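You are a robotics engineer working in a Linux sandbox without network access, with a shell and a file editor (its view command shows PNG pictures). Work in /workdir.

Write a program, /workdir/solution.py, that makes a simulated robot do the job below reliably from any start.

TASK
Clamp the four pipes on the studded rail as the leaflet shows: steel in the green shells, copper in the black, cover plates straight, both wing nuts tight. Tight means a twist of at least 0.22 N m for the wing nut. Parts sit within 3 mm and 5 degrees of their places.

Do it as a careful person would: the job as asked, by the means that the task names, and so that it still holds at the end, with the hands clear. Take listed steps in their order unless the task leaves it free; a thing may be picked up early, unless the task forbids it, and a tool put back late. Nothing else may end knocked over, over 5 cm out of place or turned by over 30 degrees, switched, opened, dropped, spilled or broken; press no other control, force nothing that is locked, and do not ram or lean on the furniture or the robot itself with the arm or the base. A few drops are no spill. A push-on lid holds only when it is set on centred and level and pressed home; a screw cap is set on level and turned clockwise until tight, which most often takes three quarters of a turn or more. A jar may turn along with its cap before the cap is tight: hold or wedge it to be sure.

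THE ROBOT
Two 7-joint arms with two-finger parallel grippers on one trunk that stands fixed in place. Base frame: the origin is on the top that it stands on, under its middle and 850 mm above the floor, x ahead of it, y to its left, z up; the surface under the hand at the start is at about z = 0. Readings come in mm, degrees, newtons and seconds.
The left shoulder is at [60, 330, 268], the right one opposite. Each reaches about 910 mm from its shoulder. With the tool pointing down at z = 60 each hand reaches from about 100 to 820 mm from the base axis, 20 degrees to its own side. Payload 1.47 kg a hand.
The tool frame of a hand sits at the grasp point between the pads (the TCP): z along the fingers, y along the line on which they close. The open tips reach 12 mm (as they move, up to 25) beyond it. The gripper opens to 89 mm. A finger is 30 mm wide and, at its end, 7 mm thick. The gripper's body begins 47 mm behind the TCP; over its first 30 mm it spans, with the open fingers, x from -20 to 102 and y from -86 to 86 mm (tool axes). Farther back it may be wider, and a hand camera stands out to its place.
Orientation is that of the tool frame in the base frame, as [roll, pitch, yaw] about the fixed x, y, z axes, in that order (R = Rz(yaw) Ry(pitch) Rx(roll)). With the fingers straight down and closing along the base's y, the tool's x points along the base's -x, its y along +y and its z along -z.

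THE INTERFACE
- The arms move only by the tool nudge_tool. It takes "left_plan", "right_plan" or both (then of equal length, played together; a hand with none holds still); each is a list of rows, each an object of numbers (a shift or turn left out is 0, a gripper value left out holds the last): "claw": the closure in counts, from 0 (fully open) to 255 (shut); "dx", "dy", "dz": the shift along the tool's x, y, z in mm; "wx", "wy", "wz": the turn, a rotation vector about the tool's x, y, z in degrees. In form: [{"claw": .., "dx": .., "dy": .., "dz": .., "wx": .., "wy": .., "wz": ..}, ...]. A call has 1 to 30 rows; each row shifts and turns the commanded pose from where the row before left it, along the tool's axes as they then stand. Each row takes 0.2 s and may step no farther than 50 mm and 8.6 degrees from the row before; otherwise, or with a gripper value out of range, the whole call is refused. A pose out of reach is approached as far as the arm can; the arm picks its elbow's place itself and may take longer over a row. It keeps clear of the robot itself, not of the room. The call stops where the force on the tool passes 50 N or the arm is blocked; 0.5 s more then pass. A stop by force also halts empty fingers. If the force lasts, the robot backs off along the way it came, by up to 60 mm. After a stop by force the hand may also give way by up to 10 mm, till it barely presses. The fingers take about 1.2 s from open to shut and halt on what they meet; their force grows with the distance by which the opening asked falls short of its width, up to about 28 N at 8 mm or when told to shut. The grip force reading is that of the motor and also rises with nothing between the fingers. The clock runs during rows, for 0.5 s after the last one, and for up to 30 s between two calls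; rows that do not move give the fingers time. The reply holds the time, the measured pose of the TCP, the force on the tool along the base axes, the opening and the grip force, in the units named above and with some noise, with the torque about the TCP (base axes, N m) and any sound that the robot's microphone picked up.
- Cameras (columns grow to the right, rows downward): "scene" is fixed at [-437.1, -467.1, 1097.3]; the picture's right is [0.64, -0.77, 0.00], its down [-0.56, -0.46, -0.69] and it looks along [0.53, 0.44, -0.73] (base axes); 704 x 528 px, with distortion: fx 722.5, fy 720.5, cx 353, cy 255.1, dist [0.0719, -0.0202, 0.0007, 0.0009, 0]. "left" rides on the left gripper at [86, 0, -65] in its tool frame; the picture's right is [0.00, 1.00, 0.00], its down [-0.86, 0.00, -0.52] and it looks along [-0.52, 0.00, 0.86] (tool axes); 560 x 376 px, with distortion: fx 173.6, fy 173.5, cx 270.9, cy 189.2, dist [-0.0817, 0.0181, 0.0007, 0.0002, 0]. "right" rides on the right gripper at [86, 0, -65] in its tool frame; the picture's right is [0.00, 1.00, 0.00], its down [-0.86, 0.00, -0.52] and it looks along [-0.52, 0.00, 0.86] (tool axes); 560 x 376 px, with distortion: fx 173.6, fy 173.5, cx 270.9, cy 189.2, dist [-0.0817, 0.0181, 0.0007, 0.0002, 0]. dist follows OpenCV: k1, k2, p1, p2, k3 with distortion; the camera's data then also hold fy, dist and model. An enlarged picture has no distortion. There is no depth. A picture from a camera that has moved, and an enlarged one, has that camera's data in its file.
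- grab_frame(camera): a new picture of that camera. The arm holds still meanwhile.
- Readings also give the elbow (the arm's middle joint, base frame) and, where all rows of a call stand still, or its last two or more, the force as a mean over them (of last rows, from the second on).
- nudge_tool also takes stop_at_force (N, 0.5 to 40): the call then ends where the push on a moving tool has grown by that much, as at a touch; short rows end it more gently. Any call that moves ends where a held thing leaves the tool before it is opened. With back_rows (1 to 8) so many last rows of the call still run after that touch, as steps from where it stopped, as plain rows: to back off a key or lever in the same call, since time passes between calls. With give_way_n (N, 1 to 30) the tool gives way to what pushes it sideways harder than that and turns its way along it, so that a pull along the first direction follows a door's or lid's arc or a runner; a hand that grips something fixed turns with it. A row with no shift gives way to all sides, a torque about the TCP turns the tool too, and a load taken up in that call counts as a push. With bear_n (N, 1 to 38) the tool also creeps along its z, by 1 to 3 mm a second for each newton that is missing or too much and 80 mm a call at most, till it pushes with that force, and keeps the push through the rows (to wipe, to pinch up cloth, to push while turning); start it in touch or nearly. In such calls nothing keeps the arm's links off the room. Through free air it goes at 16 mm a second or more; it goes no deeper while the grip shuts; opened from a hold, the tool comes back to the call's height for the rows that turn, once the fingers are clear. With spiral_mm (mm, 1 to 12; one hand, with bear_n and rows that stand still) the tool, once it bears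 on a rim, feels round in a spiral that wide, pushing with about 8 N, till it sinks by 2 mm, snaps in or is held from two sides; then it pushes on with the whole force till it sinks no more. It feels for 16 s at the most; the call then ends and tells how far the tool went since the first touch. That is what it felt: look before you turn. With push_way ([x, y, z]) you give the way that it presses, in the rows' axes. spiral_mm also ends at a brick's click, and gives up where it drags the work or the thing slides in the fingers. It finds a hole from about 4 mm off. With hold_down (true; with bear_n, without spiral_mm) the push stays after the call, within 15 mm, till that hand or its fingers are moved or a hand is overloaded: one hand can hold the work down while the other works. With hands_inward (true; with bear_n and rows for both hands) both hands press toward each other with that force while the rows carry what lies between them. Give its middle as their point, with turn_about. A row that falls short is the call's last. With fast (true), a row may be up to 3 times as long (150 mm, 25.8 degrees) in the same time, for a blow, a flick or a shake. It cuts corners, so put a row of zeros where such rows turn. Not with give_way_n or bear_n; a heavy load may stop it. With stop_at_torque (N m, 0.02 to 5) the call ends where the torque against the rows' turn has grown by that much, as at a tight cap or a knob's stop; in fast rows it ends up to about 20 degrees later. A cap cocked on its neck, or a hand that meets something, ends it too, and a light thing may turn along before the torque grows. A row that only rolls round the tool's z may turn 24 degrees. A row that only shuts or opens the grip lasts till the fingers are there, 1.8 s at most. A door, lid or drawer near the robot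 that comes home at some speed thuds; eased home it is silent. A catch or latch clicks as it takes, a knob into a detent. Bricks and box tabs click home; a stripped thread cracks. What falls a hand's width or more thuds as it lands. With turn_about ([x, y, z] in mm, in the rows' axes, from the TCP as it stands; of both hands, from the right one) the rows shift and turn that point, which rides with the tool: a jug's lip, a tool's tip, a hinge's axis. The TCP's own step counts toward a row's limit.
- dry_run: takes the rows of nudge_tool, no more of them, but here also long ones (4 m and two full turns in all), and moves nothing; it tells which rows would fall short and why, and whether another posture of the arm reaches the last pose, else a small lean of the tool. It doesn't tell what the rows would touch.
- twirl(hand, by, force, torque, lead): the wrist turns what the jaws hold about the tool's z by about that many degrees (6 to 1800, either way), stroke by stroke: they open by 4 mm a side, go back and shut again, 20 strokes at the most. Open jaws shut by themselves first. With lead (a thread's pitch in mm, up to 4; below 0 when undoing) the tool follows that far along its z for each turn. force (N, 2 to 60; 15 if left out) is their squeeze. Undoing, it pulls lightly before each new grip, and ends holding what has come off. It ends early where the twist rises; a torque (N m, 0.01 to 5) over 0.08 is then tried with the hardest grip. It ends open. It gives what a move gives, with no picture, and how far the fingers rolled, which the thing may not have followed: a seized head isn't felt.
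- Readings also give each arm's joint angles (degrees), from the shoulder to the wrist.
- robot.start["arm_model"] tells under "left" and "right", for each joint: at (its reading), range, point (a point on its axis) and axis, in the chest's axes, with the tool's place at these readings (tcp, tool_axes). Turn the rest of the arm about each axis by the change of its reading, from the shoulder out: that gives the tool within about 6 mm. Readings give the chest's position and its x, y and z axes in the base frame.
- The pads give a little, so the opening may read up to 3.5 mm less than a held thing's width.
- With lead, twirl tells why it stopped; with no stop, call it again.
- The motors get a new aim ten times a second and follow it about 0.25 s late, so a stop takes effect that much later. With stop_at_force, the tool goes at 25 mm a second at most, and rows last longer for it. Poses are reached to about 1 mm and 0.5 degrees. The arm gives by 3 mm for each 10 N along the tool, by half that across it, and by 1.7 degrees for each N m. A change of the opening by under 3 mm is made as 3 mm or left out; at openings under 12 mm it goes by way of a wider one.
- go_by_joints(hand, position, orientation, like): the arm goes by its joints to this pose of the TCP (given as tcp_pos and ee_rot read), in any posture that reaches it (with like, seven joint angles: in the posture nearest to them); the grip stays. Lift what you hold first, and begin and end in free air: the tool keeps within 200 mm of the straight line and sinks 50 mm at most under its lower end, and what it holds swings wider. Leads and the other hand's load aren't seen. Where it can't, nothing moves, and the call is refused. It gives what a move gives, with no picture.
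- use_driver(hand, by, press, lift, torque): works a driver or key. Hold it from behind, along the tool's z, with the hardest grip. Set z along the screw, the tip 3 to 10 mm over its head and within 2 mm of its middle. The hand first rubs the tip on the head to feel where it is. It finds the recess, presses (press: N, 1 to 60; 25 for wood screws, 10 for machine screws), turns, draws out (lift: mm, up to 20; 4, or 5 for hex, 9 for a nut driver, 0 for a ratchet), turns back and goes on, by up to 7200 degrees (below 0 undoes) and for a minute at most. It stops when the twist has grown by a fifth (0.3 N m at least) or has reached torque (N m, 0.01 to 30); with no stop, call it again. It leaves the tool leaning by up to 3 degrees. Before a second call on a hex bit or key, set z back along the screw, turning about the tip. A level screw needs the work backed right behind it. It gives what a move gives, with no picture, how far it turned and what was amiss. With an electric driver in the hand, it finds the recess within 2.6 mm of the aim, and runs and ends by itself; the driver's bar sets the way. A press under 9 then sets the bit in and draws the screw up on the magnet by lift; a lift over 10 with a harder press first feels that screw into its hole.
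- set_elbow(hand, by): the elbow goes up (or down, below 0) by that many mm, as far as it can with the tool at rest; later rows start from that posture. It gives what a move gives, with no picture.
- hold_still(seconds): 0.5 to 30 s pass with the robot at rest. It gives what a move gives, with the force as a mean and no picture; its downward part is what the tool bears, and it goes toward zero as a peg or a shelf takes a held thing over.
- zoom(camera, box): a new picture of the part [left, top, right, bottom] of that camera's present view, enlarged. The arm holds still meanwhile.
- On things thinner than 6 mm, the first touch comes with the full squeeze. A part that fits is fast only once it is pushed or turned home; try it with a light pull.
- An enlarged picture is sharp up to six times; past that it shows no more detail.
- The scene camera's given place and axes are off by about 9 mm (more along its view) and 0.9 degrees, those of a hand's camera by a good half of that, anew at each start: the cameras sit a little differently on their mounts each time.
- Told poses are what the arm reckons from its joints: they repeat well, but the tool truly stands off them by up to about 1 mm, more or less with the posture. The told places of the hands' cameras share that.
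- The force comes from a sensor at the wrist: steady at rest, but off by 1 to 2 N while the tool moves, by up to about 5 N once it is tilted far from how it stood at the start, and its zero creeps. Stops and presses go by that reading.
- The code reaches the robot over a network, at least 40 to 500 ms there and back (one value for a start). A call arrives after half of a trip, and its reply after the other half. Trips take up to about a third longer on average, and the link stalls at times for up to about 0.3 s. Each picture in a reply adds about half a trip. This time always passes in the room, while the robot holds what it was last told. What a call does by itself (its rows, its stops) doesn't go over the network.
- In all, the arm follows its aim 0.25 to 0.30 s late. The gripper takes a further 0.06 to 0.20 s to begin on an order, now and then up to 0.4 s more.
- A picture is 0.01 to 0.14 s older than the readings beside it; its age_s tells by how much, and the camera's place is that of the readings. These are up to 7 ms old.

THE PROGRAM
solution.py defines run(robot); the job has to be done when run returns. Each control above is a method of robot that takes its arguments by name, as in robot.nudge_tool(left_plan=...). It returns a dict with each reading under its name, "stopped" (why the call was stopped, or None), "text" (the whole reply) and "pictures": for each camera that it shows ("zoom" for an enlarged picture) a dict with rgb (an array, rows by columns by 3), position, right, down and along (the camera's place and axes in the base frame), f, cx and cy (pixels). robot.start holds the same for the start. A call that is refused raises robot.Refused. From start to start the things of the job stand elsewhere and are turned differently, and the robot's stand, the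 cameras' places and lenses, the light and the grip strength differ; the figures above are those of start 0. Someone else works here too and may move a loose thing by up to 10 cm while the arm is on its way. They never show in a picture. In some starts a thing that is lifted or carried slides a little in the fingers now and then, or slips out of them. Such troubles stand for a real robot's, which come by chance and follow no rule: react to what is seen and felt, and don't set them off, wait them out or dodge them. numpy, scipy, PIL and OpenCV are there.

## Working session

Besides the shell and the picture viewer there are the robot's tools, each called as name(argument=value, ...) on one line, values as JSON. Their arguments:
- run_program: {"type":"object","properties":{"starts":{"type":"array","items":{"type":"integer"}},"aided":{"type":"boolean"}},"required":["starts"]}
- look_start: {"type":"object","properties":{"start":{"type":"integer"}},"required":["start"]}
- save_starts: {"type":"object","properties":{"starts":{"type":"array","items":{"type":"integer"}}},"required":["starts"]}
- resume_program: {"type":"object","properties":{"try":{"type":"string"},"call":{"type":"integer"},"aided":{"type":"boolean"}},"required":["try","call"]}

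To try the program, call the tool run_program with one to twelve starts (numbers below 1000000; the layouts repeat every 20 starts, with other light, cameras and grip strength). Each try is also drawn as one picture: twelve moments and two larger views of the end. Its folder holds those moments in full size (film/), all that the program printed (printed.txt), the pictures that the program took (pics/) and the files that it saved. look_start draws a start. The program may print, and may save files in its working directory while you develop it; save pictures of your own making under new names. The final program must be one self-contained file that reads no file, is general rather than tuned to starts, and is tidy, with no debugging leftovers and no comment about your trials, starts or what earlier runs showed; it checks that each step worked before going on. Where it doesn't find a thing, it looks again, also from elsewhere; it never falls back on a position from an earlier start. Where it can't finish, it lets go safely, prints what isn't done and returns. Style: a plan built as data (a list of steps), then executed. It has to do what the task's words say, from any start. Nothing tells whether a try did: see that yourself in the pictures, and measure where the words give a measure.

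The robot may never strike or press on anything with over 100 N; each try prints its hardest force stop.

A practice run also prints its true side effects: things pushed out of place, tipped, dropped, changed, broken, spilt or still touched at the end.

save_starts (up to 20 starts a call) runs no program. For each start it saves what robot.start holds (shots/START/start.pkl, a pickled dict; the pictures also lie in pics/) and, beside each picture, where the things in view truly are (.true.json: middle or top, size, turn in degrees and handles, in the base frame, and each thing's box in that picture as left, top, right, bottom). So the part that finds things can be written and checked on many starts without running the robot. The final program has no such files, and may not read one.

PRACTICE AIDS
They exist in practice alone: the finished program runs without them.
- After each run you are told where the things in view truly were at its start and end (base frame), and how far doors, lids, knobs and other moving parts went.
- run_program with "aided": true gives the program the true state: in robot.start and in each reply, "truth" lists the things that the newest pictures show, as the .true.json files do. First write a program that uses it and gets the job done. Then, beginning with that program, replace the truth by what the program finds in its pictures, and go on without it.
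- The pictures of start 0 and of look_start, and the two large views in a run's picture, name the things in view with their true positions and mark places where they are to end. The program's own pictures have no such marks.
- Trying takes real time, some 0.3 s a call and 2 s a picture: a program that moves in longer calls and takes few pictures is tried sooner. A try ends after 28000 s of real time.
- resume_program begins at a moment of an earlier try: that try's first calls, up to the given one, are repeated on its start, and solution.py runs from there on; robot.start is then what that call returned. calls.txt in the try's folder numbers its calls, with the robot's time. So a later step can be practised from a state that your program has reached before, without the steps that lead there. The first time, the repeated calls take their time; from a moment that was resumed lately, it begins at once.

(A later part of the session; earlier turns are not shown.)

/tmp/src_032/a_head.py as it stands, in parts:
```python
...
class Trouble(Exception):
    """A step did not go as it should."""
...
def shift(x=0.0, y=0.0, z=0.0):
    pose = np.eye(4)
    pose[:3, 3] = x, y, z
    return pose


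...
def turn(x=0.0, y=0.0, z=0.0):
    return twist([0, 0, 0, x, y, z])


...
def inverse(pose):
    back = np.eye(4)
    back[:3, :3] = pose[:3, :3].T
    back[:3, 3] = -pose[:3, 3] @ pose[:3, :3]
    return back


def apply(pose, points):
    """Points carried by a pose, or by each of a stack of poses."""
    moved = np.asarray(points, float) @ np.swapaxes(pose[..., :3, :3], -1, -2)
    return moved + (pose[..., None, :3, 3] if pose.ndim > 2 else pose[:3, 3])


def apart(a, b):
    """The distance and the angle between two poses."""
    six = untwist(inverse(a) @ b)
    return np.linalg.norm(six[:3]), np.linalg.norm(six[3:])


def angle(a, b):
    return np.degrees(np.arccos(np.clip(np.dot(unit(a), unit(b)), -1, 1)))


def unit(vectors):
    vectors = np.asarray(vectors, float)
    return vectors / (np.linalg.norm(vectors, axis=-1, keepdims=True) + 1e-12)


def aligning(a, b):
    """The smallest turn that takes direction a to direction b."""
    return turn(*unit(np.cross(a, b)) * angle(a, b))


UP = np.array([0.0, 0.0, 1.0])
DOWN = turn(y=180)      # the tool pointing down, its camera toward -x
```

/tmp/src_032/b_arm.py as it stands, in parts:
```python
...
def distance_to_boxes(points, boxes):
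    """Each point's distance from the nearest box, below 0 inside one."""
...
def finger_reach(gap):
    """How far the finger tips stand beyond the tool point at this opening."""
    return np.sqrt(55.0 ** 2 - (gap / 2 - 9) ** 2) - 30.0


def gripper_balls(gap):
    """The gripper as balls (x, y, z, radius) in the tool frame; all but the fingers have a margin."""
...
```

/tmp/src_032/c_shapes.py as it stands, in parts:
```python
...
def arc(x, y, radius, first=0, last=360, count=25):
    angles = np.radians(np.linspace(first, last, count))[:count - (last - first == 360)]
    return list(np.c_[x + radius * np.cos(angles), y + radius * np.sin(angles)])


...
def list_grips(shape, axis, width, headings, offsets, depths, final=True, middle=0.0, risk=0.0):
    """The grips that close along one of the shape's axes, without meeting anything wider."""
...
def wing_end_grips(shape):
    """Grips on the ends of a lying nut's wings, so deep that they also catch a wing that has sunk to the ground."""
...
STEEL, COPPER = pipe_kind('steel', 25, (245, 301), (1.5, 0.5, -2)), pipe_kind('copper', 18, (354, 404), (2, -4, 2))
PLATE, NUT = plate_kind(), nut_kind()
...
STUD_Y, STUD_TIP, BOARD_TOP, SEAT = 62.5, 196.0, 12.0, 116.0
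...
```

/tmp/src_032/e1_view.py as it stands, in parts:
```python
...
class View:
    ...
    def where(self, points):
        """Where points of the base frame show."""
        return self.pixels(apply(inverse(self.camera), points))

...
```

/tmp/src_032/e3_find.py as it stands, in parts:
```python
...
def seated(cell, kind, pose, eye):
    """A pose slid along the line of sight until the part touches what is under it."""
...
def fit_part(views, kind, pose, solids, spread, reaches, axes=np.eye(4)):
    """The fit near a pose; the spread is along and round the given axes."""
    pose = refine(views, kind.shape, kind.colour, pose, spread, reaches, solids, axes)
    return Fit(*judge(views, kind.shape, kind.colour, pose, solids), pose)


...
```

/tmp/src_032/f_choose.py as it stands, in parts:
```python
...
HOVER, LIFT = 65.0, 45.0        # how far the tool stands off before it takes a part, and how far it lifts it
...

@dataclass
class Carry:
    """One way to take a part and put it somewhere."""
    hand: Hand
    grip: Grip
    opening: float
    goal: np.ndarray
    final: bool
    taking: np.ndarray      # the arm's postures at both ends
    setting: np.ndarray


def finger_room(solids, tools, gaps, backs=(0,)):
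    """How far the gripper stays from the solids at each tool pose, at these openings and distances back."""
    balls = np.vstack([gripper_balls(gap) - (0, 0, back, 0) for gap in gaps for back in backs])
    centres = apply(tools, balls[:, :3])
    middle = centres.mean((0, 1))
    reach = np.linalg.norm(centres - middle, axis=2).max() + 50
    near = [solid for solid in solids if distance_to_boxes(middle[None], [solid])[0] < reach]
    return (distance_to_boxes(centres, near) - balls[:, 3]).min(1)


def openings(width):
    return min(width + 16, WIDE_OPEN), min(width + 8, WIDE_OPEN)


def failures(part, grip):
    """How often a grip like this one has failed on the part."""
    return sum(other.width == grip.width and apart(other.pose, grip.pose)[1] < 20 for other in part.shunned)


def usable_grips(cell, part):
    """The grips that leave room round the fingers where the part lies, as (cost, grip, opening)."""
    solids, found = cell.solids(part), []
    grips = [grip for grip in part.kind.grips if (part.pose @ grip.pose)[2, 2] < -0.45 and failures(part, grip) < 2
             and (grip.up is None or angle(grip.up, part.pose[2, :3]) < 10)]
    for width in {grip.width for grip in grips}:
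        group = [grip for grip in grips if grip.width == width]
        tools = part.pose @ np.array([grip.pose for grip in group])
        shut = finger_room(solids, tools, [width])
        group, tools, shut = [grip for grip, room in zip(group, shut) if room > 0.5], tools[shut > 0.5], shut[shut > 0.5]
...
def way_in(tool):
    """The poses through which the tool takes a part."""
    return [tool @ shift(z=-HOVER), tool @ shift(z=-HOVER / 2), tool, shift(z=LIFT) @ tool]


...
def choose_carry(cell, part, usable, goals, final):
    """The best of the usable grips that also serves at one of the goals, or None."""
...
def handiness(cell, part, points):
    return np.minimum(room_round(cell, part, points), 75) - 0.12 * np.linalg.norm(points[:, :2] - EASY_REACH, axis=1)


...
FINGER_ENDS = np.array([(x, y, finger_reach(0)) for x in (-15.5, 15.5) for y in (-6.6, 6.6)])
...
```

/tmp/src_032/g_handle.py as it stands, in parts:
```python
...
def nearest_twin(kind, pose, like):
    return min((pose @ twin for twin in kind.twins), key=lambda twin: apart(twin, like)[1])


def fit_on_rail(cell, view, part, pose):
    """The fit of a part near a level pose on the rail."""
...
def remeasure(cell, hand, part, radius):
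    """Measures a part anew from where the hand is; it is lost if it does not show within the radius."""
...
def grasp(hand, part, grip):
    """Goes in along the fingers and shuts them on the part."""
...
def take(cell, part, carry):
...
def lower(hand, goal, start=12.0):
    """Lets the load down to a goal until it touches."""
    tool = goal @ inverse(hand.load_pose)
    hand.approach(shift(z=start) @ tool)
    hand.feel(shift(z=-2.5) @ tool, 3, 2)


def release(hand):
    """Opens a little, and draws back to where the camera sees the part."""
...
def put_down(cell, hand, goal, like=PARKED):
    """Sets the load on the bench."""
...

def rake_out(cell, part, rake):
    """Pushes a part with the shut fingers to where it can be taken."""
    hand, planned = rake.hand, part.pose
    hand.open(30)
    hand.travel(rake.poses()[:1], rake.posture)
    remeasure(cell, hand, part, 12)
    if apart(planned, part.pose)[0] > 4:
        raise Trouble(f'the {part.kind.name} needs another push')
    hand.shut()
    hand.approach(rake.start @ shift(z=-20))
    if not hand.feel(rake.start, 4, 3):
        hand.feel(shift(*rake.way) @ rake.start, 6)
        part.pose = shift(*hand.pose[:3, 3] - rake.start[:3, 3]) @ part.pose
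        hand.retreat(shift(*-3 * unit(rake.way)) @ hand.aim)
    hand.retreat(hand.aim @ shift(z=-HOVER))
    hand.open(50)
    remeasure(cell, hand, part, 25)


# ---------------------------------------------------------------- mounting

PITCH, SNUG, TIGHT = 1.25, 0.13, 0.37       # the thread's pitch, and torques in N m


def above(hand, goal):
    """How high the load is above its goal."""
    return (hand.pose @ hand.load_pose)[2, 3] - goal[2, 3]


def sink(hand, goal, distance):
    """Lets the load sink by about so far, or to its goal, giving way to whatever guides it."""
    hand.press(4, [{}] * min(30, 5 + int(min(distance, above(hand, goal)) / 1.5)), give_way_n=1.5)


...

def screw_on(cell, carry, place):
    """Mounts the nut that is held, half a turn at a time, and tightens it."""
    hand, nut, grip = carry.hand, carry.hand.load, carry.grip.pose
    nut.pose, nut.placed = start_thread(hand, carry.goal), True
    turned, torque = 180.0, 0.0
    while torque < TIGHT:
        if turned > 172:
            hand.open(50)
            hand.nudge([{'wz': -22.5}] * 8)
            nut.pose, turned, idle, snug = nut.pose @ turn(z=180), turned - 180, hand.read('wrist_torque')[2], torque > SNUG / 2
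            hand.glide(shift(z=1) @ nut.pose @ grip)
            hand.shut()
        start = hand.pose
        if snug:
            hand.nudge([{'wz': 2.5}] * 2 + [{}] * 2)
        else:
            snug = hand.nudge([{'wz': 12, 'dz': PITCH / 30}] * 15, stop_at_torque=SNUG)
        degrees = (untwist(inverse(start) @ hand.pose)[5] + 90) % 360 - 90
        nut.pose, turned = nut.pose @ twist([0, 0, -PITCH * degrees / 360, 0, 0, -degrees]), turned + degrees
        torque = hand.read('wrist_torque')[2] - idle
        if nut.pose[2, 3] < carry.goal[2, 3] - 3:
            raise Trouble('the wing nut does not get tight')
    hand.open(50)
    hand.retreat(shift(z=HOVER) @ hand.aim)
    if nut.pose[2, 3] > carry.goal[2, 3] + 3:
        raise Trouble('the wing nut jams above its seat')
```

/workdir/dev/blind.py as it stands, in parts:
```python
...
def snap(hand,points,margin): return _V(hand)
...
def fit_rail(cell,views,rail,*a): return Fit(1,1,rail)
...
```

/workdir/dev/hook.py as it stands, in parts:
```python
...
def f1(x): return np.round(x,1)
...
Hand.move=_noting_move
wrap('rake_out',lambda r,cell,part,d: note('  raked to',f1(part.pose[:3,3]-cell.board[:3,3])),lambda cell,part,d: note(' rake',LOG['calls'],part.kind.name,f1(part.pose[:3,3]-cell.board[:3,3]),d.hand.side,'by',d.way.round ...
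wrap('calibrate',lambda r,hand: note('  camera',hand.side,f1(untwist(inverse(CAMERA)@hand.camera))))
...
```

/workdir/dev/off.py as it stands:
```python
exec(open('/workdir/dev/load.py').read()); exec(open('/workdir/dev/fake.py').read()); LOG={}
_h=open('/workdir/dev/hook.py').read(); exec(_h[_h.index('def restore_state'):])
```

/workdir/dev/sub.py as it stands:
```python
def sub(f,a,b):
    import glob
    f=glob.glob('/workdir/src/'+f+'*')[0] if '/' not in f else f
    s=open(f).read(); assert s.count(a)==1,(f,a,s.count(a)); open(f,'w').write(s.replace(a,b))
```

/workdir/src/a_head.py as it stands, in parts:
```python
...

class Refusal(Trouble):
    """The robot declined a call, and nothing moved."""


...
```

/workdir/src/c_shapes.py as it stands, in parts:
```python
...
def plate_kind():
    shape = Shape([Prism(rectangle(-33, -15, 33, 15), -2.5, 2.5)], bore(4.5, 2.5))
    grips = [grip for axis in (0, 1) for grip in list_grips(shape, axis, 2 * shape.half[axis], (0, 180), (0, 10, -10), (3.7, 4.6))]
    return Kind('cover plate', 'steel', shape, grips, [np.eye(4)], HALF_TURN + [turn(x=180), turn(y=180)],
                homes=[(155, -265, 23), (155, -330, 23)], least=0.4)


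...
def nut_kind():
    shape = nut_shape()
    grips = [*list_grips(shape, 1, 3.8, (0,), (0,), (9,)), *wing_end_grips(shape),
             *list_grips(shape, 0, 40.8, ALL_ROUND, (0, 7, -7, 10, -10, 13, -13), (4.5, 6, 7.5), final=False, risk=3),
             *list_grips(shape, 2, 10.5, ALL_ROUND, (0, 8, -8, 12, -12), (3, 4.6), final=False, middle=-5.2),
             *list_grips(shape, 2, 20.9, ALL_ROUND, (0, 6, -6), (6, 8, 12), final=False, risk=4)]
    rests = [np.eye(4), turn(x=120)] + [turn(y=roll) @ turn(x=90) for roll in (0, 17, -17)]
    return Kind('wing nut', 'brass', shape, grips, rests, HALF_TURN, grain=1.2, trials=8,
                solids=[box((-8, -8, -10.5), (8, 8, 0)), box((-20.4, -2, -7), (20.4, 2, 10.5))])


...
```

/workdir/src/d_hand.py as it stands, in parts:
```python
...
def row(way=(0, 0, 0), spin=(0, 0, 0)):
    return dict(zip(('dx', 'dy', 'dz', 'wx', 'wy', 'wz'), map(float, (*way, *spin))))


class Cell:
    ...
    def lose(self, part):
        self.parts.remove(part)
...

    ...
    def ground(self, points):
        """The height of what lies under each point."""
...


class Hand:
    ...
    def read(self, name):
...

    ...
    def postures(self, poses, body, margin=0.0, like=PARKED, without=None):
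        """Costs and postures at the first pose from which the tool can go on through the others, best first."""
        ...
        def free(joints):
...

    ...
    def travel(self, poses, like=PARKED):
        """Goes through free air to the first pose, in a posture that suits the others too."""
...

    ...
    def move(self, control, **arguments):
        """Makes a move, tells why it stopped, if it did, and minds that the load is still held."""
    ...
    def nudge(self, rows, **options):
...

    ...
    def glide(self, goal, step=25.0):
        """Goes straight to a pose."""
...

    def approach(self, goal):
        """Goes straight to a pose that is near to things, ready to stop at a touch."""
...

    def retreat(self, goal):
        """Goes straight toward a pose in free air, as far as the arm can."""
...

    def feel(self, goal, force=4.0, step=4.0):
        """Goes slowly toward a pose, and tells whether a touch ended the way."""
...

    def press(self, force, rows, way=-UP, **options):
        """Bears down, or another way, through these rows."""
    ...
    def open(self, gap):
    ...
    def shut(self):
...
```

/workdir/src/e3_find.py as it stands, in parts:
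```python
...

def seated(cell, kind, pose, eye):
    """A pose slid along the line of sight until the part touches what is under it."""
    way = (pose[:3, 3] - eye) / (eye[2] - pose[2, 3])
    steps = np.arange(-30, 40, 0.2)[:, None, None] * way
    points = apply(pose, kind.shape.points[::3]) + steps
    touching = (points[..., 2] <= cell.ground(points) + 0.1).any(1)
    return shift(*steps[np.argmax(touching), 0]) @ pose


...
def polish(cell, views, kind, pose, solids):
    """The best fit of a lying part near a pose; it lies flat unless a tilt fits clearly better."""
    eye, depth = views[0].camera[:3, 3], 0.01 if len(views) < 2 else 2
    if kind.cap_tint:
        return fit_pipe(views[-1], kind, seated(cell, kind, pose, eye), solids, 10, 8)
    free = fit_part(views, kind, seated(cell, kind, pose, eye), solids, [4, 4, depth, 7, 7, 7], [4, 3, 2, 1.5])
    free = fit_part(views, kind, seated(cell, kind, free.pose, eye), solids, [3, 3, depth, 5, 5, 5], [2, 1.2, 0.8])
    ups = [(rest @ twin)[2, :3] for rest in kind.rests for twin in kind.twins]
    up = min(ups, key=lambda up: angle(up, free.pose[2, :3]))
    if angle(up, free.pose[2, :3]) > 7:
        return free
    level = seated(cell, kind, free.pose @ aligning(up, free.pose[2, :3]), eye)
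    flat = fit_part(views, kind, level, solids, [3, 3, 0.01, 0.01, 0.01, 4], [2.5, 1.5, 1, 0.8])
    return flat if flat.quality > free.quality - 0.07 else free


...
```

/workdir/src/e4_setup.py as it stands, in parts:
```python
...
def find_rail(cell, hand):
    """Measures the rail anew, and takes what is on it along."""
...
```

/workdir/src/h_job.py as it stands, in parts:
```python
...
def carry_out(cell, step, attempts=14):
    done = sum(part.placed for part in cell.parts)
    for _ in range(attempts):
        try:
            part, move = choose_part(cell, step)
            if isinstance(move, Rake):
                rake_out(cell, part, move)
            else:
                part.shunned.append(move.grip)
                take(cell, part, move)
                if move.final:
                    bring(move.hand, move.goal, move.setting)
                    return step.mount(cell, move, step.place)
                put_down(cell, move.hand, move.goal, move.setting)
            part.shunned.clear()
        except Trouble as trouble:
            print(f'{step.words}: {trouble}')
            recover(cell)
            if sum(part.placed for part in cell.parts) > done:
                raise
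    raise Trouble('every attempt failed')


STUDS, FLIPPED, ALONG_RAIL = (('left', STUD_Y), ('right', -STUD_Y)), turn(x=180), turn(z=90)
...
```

```bash
cd /workdir; cat > /tmp/e.py <<'E'
exec(open('dev/sub.py').read())
# ---- grips
sub('c_',"""    grips = [grip for axis in (0, 1) for grip in list_grips(shape, axis, 2 * shape.half[axis], (0, 180), (0, 10, -10), (3.7, 4.6))]
""","""    headings = [face + lean for face in (0, 180) for lean in (0, 10, -10, 20, -20)]
    grips = [grip for axis in (0, 1) for grip in list_grips(shape, axis, 2 * shape.half[axis], headings, (0, 10, -10), (3.7, 4.6))]
""")
sub('c_',"""    grips = [*list_grips(shape, 1, 3.8, (0,), (0,), (9,)), *wing_end_grips(shape),
""","""    grips = [*list_grips(shape, 1, 3.8, (0,), (0,), (9,)), *wing_end_grips(shape),
             *list_grips(shape, 1, 3.8, range(-60, 61, 15), (0, 10, -10), (6, 9), final=False),
""")
# ---- polish
sub('e3',"""def seated(cell, kind, pose, eye):
    \"\"\"A pose slid along the line of sight until the part touches what is under it.\"\"\"
    way = (pose[:3, 3] - eye) / (eye[2] - pose[2, 3])
    steps = np.arange(-30, 40, 0.2)[:, None, None] * way
    points = apply(pose, kind.shape.points[::3]) + steps
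    touching = (points[..., 2] <= cell.ground(points) + 0.1).any(1)
""","""def seated(cell, kind, pose, eye, flat=False):
    \"\"\"A pose slid along the line of sight until the part touches what is under it; if flat, what is under its middle.\"\"\"
    way = (pose[:3, 3] - eye) / (eye[2] - pose[2, 3])
    steps = np.arange(-30, 40, 0.2)[:, None, None] * way
    points = apply(pose, kind.shape.points[::3]) + steps
    touching = (points[..., 2] <= cell.ground(pose[:3, 3] + steps if flat else points) + 0.1).any(1)
""")
sub('e3',"""    if angle(up, free.pose[2, :3]) > 7:
        return free
    level = seated(cell, kind, free.pose @ aligning(up, free.pose[2, :3]), eye)
    flat = fit_part(views, kind, level, solids, [3, 3, 0.01, 0.01, 0.01, 4], [2.5, 1.5, 1, 0.8])
    return flat if flat.quality > free.quality - 0.07 else free
""","""    if (tilt := angle(up, free.pose[2, :3])) > 16:
        return free
    level = seated(cell, kind, free.pose @ aligning(up, free.pose[2, :3]), eye, flat=True)
    flat = fit_part(views, kind, level, solids, [3, 3, 0.01, 0.01, 0.01, 4], [2.5, 1.5, 1, 0.8])
    return flat if flat.quality > free.quality - 0.07 * (tilt < 7) else free
""")
# ---- rake
sub('f_',"""def finger_room(solids, tools, gaps, backs=(0,)):
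    \"\"\"How far the gripper stays from the solids at each tool pose, at these openings and distances back.\"\"\"
    balls = np.vstack([gripper_balls(gap) - (0, 0, back, 0) for gap in gaps for back in backs])
    centres = apply(tools, balls[:, :3])
""","""def finger_room(solids, tools, gaps, backs=(0,)):
    \"\"\"How far the gripper stays from the solids at each tool pose, at these openings and distances back.\"\"\"
    return room_for(solids, tools, np.vstack([gripper_balls(gap) - (0, 0, back, 0) for gap in gaps for back in backs]))


def room_for(solids, tools, balls):
    centres = apply(tools, balls[:, :3])
""")
s=open('src/f_choose.py').read()
s=s[:s.index('@dataclass\nclass Rake')]+'''@dataclass
class Poker:
    """What a part is pushed with: the shut fingers, or a pipe that a hand has taken."""
    hands: list
    balls: np.ndarray
    end: np.ndarray         # its end in the tool's frame, with z pointing away from the hand
    hover: float
    pipe: Part = None
    fetch: Carry = None


@dataclass
class Rake:
    """One way to push a part over the bench."""
    poker: Poker
    hand: Hand
    start: np.ndarray       # the tool's pose behind the part
    way: np.ndarray
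    posture: np.ndarray = None

    def pose(self, share=0.0, back=0.0):
        """The tool's pose after a share of the way, drawn back by a distance."""
        return shift(*share * self.way) @ self.start @ shift(*-back * self.poker.end[:3, 2])

    def poses(self):
        hover = self.poker.hover
        return [self.pose(*stage) for stage in ((0, hover), (0, hover / 2), (0, 0), (0.33, 0), (0.67, 0), (1, 0), (1, hover / 2))]


def pokers(cell):
    """The fingers first, and then pipes for the places that are too narrow for them."""
    yield Poker(cell.hands, gripper_balls(0), shift(z=finger_reach(0)), HOVER)
    pipes = [part for part in cell.parts if part.kind.cap_tint and part.pose[2, 3] < SEAT]
    for pipe, side in itertools.product(sorted(pipes, key=lambda pipe: (pipe.kind is STEEL, pipe.pose[1, 3]))[:1], (1, -1)):
        usable = [entry for entry in usable_grips(cell, pipe) if side * inverse(entry[1].pose)[0, 3] > 25]
        if fetch := choose_carry(cell, pipe, usable, [pipe.pose], False):
            held, outward = inverse(fetch.grip.pose), -np.sign(fetch.grip.pose[0, 3])
            balls = np.vstack([gripper_balls(fetch.grip.width), np.c_[apply(held, pipe.kind.balls[:, :3]), pipe.kind.balls[:, 3]]])
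            yield Poker([fetch.hand], balls, held @ shift(outward * pipe.kind.shape.half[0]) @ turn(y=90 * outward), 2 * HOVER, pipe, fetch)


def free_ways(cell, part):
    """The shifts that slide a part to a handier place without its meeting anything, the best first."""
    start = np.r_[part.pose[:2, 3], cell.ground(part.pose[:3, 3])]
    ways = np.array([(*way, 0) for length in (30, 60, 120) for way in arc(0, 0, length)]) @ cell.board[:3, :3].T
    gains = handiness(cell, part, start + ways) - handiness(cell, part, start[None]) - 0.05 * np.linalg.norm(ways, axis=1)
    others = [(pose, half) for pose, half in cell.solids(part) if pose[2, 3] + half[2] > start[2] + 1]
    outline = apply(part.pose, part.kind.shape.points[::7])
    least = min(distance_to_boxes(outline, others).min(), 3) - 0.5
    for gain, way in sorted(zip(gains, ways), key=lambda pair: -pair[0]):
        stays_level = (cell.ground(start + way + [(*edge, 0) for edge in arc(0, 0, 15)]) <= start[2]).all()
        if gain > 0 and stays_level and distance_to_boxes(outline + np.linspace(0, way, 15)[:, None], others).min() > least:
            yield way


def poses_behind(cell, part, poker, way, stances):
    """For each stance (yaw, two leans, and a shift to the side), the tool's pose with the poker's end
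    close behind a part and just above the bench, the room that the push then has, and its merit."""
    ahead, corners = unit(way), apply(part.pose, part.kind.shape.corners)
    ends = np.tile(np.eye(4), (len(stances), 1, 1))
    ends[:, :3, :3] = (Rotation.from_rotvec(stances[:, :1] * UP, degrees=True).as_matrix() @ DOWN[:3, :3]
                       @ Rotation.from_rotvec(stances[:, 1:] * (1, 1, 0), degrees=True).as_matrix())
    tools = ends @ inverse(poker.end)
    tip = poker.balls[np.linalg.norm(poker.balls[:, :3] - poker.end[:3, 3], axis=1) < 40]
    centres, radii = apply(tools, tip[:, :3]), tip[:, 3]
    lows = centres[..., 2] - radii
    touching = lows - lows.min(1, keepdims=True) < np.ptp(corners[:, 2])
    back = np.where(touching, centres @ ahead + radii, 0).max(1) - ((corners - part.pose[:3, 3]) @ ahead).min() + 3
    places = part.pose[:3, 3] * (1, 1, 0) - back[:, None] * ahead + stances[:, 3:] * np.cross(UP, ahead)
    places[:, 2] = (cell.ground(places[:, None] + centres) - lows).max(1) + 2
    tools[:, :3, 3] += places
    rake, solids = Rake(poker, None, tools, way), cell.solids(part)
    rooms = np.min([room_for(part.solids(), rake.pose(back=back), poker.balls) for back in (0, 15, 35)]
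                   + [room_for(solids, pose, poker.balls) for pose in [rake.pose(back=15), *rake.poses()]]
                   + [-1 - room_for(part.solids(), shift(*18 * ahead) @ tools, tip)], 0)
    flatness = np.abs(tools[:, :3, 1] @ ahead)
    return tools, rooms, 3 * np.minimum(rooms, 1.9) + flatness - 2 * ends[:, 2, 2] - np.abs(stances[:, 3]) / 10


def best_poses_behind(cell, part, poker, way):
    """The poses from which a push has room, the best first, found by trying stances at random and improving the best."""
    limits = np.array([180, 55, 55, part.kind.shape.half[0] / 2 + 5])
    stances, found = cell.random.uniform(-limits, limits, (600, 4)), []
    for need in (-25, -12, -5, 1):
        tools, rooms, merits = poses_behind(cell, part, poker, way, stances)
        found += zip(merits[rooms > 1], tools[rooms > 1])
        if rooms.max() < need:
            break
        stances = np.repeat(stances[np.argsort(-merits)[:25]], 12, 0)
        stances += cell.random.normal(0, (7, 5, 5, 3), stances.shape)
    chosen = []
    for _, tool in sorted(found, key=lambda entry: -entry[0]):
        if len(chosen) < 10 and all(apart(tool, other)[1] > 20 for other in chosen):
            chosen.append(tool)
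    return chosen


def plan_rake(cell, part):
    """A push that leaves a part where it is easier to take, or None."""
    ways = list(itertools.islice(free_ways(cell, part), 30))
    for poker in pokers(cell):
        for way in ways:
            for tool, hand in itertools.product(best_poses_behind(cell, part, poker, way), poker.hands):
                rake = Rake(poker, hand, tool, way)
                if postures := hand.postures(rake.poses(), poker.balls, without=part):
                    rake.posture = postures[0][1]
                    return rake
    return None
'''
open('src/f_choose.py','w').write(s)

s=open('src/g_handle.py').read()
a=s.index('def rake_out'); b=s.index('# ---------------------------------------------------------------- mounting')
s=s[:a]+'''def rake_out(cell, part, rake):
    """Pushes a part to where it can be taken."""
    hand, poker, planned = rake.hand, rake.poker, part.pose
    if poker.pipe:
        take(cell, poker.pipe, poker.fetch)
        hand.travel(rake.poses()[:1], rake.posture)
    else:
        hand.open(30)
        hand.travel(rake.poses()[:1], rake.posture)
        remeasure(cell, hand, part, 12)
        if apart(planned, part.pose)[0] > 4:
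            raise Trouble(f'the {part.kind.name} needs another push')
        hand.shut()
    hand.approach(rake.pose(back=20))
    if not hand.feel(rake.pose(), 4, 3):
        hand.feel(rake.pose(1), 6)
        part.pose = shift(*hand.pose[:3, 3] - rake.start[:3, 3]) @ part.pose
        hand.retreat(shift(*-3 * unit(rake.way)) @ hand.aim)
    hand.retreat(hand.aim @ shift(*-poker.hover * poker.end[:3, 2]))
    if poker.pipe:
        cell.lose(part)
        put_down(cell, hand, hand.load_origin, poker.fetch.taking)
    else:
        hand.open(50)
        remeasure(cell, hand, part, 25)


'''+s[b:]
a=s.index('def sink('); b=s.index('def screw_on')
s=s[:a]+'''def pecks(hand, goal):
    """Sets the load on the stud's tip, at its goal and then round it; yields how far the stud goes into its hole."""
    rim = STUD_TIP - goal[2, 3] + hand.load.kind.shape.half[2]
    for x, y in [(0, 0), *arc(0, 0, 1.6, count=7), *arc(0, 0, 3.2, count=13)]:
        hand.glide(shift(x, y, rim + 4) @ goal @ inverse(hand.load_pose))
        hand.press(4, [{}] * 13, give_way_n=1.5)
        yield rim - above(hand, goal)
        hand.retreat(shift(z=rim + 4 - above(hand, goal)) @ hand.aim)


def measure_mounted(cell, hand, part):
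    """The poses of a part and of the rail, as one view shows both."""
    points = apply(part.pose, part.kind.shape.corners)
    if part.kind.cap_tint:
        points = np.vstack([part.pose[:3, 3], points[(points - part.pose[:3, 3]) @ hand.pose[:3, 0] > 0]])
    view = snap(hand, points, 25)
    fit = fit_on_rail(cell, view, part, part.pose)
    if fit.quality < 0.6 * part.kind.least:
        raise Trouble(f'the {part.kind.name} does not show in its place')
    return fit.pose, fit_rail(cell, [view], hand.bias @ cell.rail, [2, 2, 0.01, 0.01, 0.01, 1], [4, 3, 2, 1.2, 0.8, 0.6]).pose


def make_sure(cell, hand, part, grip, place):
    """Checks that a part sits in its place, and sets it right if it does not."""
    for _ in range(4):
        pose, rail = measure_mounted(cell, hand, part)
        distance, degrees = apart(rail, hand.bias @ cell.rail)
        if distance > 1.8 or degrees > 1:
            find_rail(cell, hand)
            rail = hand.bias @ cell.rail
        part.pose, goal = pose, nearest_twin(part.kind, rail @ place, pose)
        distance, degrees = apart(part.pose, goal)
        if distance < (2 if part.kind.cap_tint else 3) and degrees < 2.5:
            part.pose, part.placed = cell.rail @ place, True
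            return
        hand.open(openings(grip.width)[1])
        hand.travel(way_in(part.pose @ grip.pose), hand.joints)
        grasp(hand, part, grip)
        hand.glide(shift(z=1.5) @ hand.aim)
        lower(hand, goal, 1.5)
        release(hand)
        part.pose = goal
    raise Trouble(f'the {part.kind.name} does not stay in its place')


def lay_on(cell, carry, place):
    """Mounts the shell, pipe or plate that is held, giving way to whatever guides it."""
    hand, goal = carry.hand, carry.goal
    part = hand.load
    if part.kind.cap_tint:
        hand.approach(shift(z=12) @ goal @ inverse(hand.load_pose))
        hand.press(6, [{}] * 13, give_way_n=1.5)
    elif any(depth > 4 for depth in pecks(hand, goal)):
        for _ in range(3):
            if (height := above(hand, goal)) > 2.5:
                hand.press(4, [{}] * min(30, 5 + int(height / 1.5)), give_way_n=1.5)
    if not -3 < above(hand, goal) < (9 if part.kind.cap_tint else 5):
        raise Misfit(f'the {part.kind.name} did not come to its seat')
    aside = part.pose[:2, 3] - goal[:2, 3]
    release(hand)
    part.pose = shift(*aside) @ goal
    make_sure(cell, hand, part, carry.grip, place)


def start_thread(hand, goal):
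    """Turns the nut onto its stud until it holds a light pull, and gives its pose then."""
    nut = hand.load
    for depth in pecks(hand, goal):
        if depth < 1:
            continue
        first, down = nut.pose, -UP @ hand.aim[:3, :3]
        hand.press(5, [row(spin=7.5 * down)] * 24, give_way_n=1.5, turn_about=hand.load_pose[:3, 3].tolist())
        last = nut.pose
        hand.press(3, [{}] * 5, UP, give_way_n=1.5)
        if above(hand, last) < 2.5:
            return shift(*(first + last)[:2, 3] / 2 - goal[:2, 3], last[2, 3] - goal[2, 3]) @ goal @ turn(z=180)
        hand.nudge([row(spin=-7.5 * down)] * 24)
    raise Misfit('the thread did not take')


'''+s[b:]
open('src/g_handle.py','w').write(s)
sub('g_',"""    \"\"\"Lets the load down to a goal until it touches.\"\"\"
    tool = goal @ inverse(hand.load_pose)
    hand.approach(shift(z=start) @ tool)
    hand.feel(shift(z=-2.5) @ tool, 3, 2)
""","""    \"\"\"Lets the load down to a goal until it touches; a nut stays just short of that, or it may spring out.\"\"\"
    tool = goal @ inverse(hand.load_pose)
    hand.approach(shift(z=start) @ tool)
    hand.feel(shift(z=0.5 if hand.load.kind is NUT else -2.5) @ tool, 3, 2)
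""")
sub('a_','''class Refusal(Trouble):''','''class Misfit(Trouble):
    """A part does not go on where the rail was last found."""


class Refusal(Trouble):''')
sub('h_',"""                if move.final:
""","""                if move.final:
                    move.goal = move.hand.bias @ move.goal
""")
sub('h_',"""            if sum(part.placed for part in cell.parts) > done:
                raise
""","""            if sum(part.placed for part in cell.parts) > done:
                raise
            if isinstance(trouble, Misfit):
                find_rail(cell, move.hand)
""")
s=open('dev/hook.py').read()
s=s.replace("'tip z',f1(apply(d.start,FINGER_ENDS)[:,2].min())","'end',f1((d.start@d.poker.end)[:3,3]-cell.board[:3,3]),(d.start@d.poker.end)[:3,2],'PIPE' if d.poker.pipe else ''")
open('dev/hook.py','w').write(s)
E
python3 /tmp/e.py; cat dev/blind.py
```

```text
# perception replaced by the model, for checking the logic and the ways offline
class _V:
    def __init__(s,hand): s.hand=hand; s.name='-'
def snap(hand,points,margin): return _V(hand)
def get_ready(cell):
    ts=things_of(cell.robot.start['truth']); cell.board=cell.rail=truth_rail(ts); cell.parts=[truth_part(t,cell.rail) for t in ts]
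def identify(cell,views,kind,point,radius,guess=None,without=None):
    if kind is NUT and 1<angle(guess[:3,2],UP)<35: guess=laid(kind,guess@aligning(UP,guess[2,:3]),12)
    return Fit(1,1,guess)
def fit_on_rail(cell,view,part,pose): return Fit(1,1,pose)
def fit_rail(cell,views,rail,*a): return Fit(1,1,rail)
def seen_in_hand(hand): return hand.load_pose
def feed_over_stud(hand,goal): hand.glide(goal@inverse(hand.load_pose))
_g=grasp
def grasp(hand,part,grip): LOG['width']=grip.width; _g(hand,part,grip)
def _nut(cell,carry,place):
    h=carry.hand; p=h.load; h.glide(carry.goal@inverse(h.load_pose)); release(h); p.pose=carry.goal; p.placed=True
for _s in PLAN[-2:]: _s.mount=_nut
_co=carry_out
def carry_out(cell,step):
    try: _co(cell,step,6)
    except Trouble as e:
        survey(cell,[]); p=min((p for p in cell.parts if p.kind is step.kind and not p.placed),key=lambda p:overturn(p.pose,step.goals(cell))); print('FAILED',step.words,p.pose[:3,3]-cell.rail[:3,3]); p.pose=step.goals(cell)[0]; p.placed=True
def sink(hand,goal,distance): hand.glide(goal@inverse(hand.load_pose))
_lo=lay_on
def lay_on2(cell,carry,place):
    h=carry.hand; p=h.load; h.glide(carry.goal@inverse(h.load_pose)); release(h); p.pose=carry.goal; p.placed=True
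for _s in PLAN: _s.mount=lay_on2
def survey(cell,kinds,near=None): cell.parts+=LOG.pop('lost',[])
def _lose(cell,p): cell.parts.remove(p); LOG.setdefault('lost',[]).append(p)
Cell.lose=_lose
_do=rake_out
def rake_out(cell,part,d):
    LOG['width']=0; _do(cell,part,d); print('rake',part.kind.name,d.way.round())
    if cell.ground(part.pose[:3,3])==0:
        ups=[(r@t)[2,:3] for r in part.kind.rests for t in part.kind.twins]; up=min(ups,key=lambda u:angle(u,part.pose[2,:3])); part.pose=laid(part.kind,part.pose@aligning(up,part.pose[2,:3]),0)
```

```bash
cd /workdir && wc -l src/*.py dev/*.py dev/*.sh && cat dev/mk.sh && ls runs | tail -12
```

```text
    89 src/a_head.py
   122 src/b_arm.py
   265 src/c_shapes.py
   290 src/d_hand.py
   162 src/e1_view.py
   152 src/e2_fit.py
   173 src/e3_find.py
   154 src/e4_setup.py
   265 src/f_choose.py
   250 src/g_handle.py
   111 src/h_job.py
    24 dev/arm1.py
    36 dev/blind.py
    28 dev/cal1.py
    32 dev/cal2.py
    26 dev/cal3.py
    24 dev/cal4.py
     6 dev/cal5.py
    16 dev/cal6.py
    15 dev/cal7.py
    11 dev/cal8.py
     7 dev/dry.py
     2 dev/embed.py
    21 dev/f1.py
    40 dev/fake.py
    32 dev/geo1.py
    22 dev/geo2.py
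    17 dev/geo3.py
    19 dev/geo4.py
    77 dev/hook.py
    16 dev/kin.py
    13 dev/lay.py
    70 dev/lib2.py
    40 dev/load.py
    11 dev/mont.py
    20 dev/moves.py
    13 dev/near.py
     2 dev/off.py
    25 dev/p1.py
    52 dev/p2.py
    43 dev/p3.py
    25 dev/p4.py
    24 dev/plan1.py
    48 dev/plib.py
    30 dev/q1.py
     8 dev/q2.py
    19 dev/q3.py
    16 dev/q4.py
     8 dev/q5.py
     9 dev/q6.py
    41 dev/r1.py
    14 dev/r2.py
    22 dev/r3.py
    16 dev/r4.py
    15 dev/sal.py
     3 dev/show.py
     2 dev/state.py
    10 dev/stopnut.py
     4 dev/sub.py
    21 dev/t1.py
    13 dev/t2.py
     9 dev/t3.py
    14 dev/t4.py
     9 dev/t5.py
     6 dev/tmp.py
    16 dev/truth.py
    79 dev/vis.py
     7 dev/dryall.sh
     2 dev/mk.sh
     1 dev/nl.sh
     3 dev/nutdry.sh
     2 dev/sl.sh
  3289 total
#!/bin/bash
cd /workdir; cat src/*.py "$@" > solution.py
032_start122
032_start123
032_start124
032_start125
032_start126
032_start127
033_start120
033_start121
033_start123
033_start125
033_start126
033_start127
```

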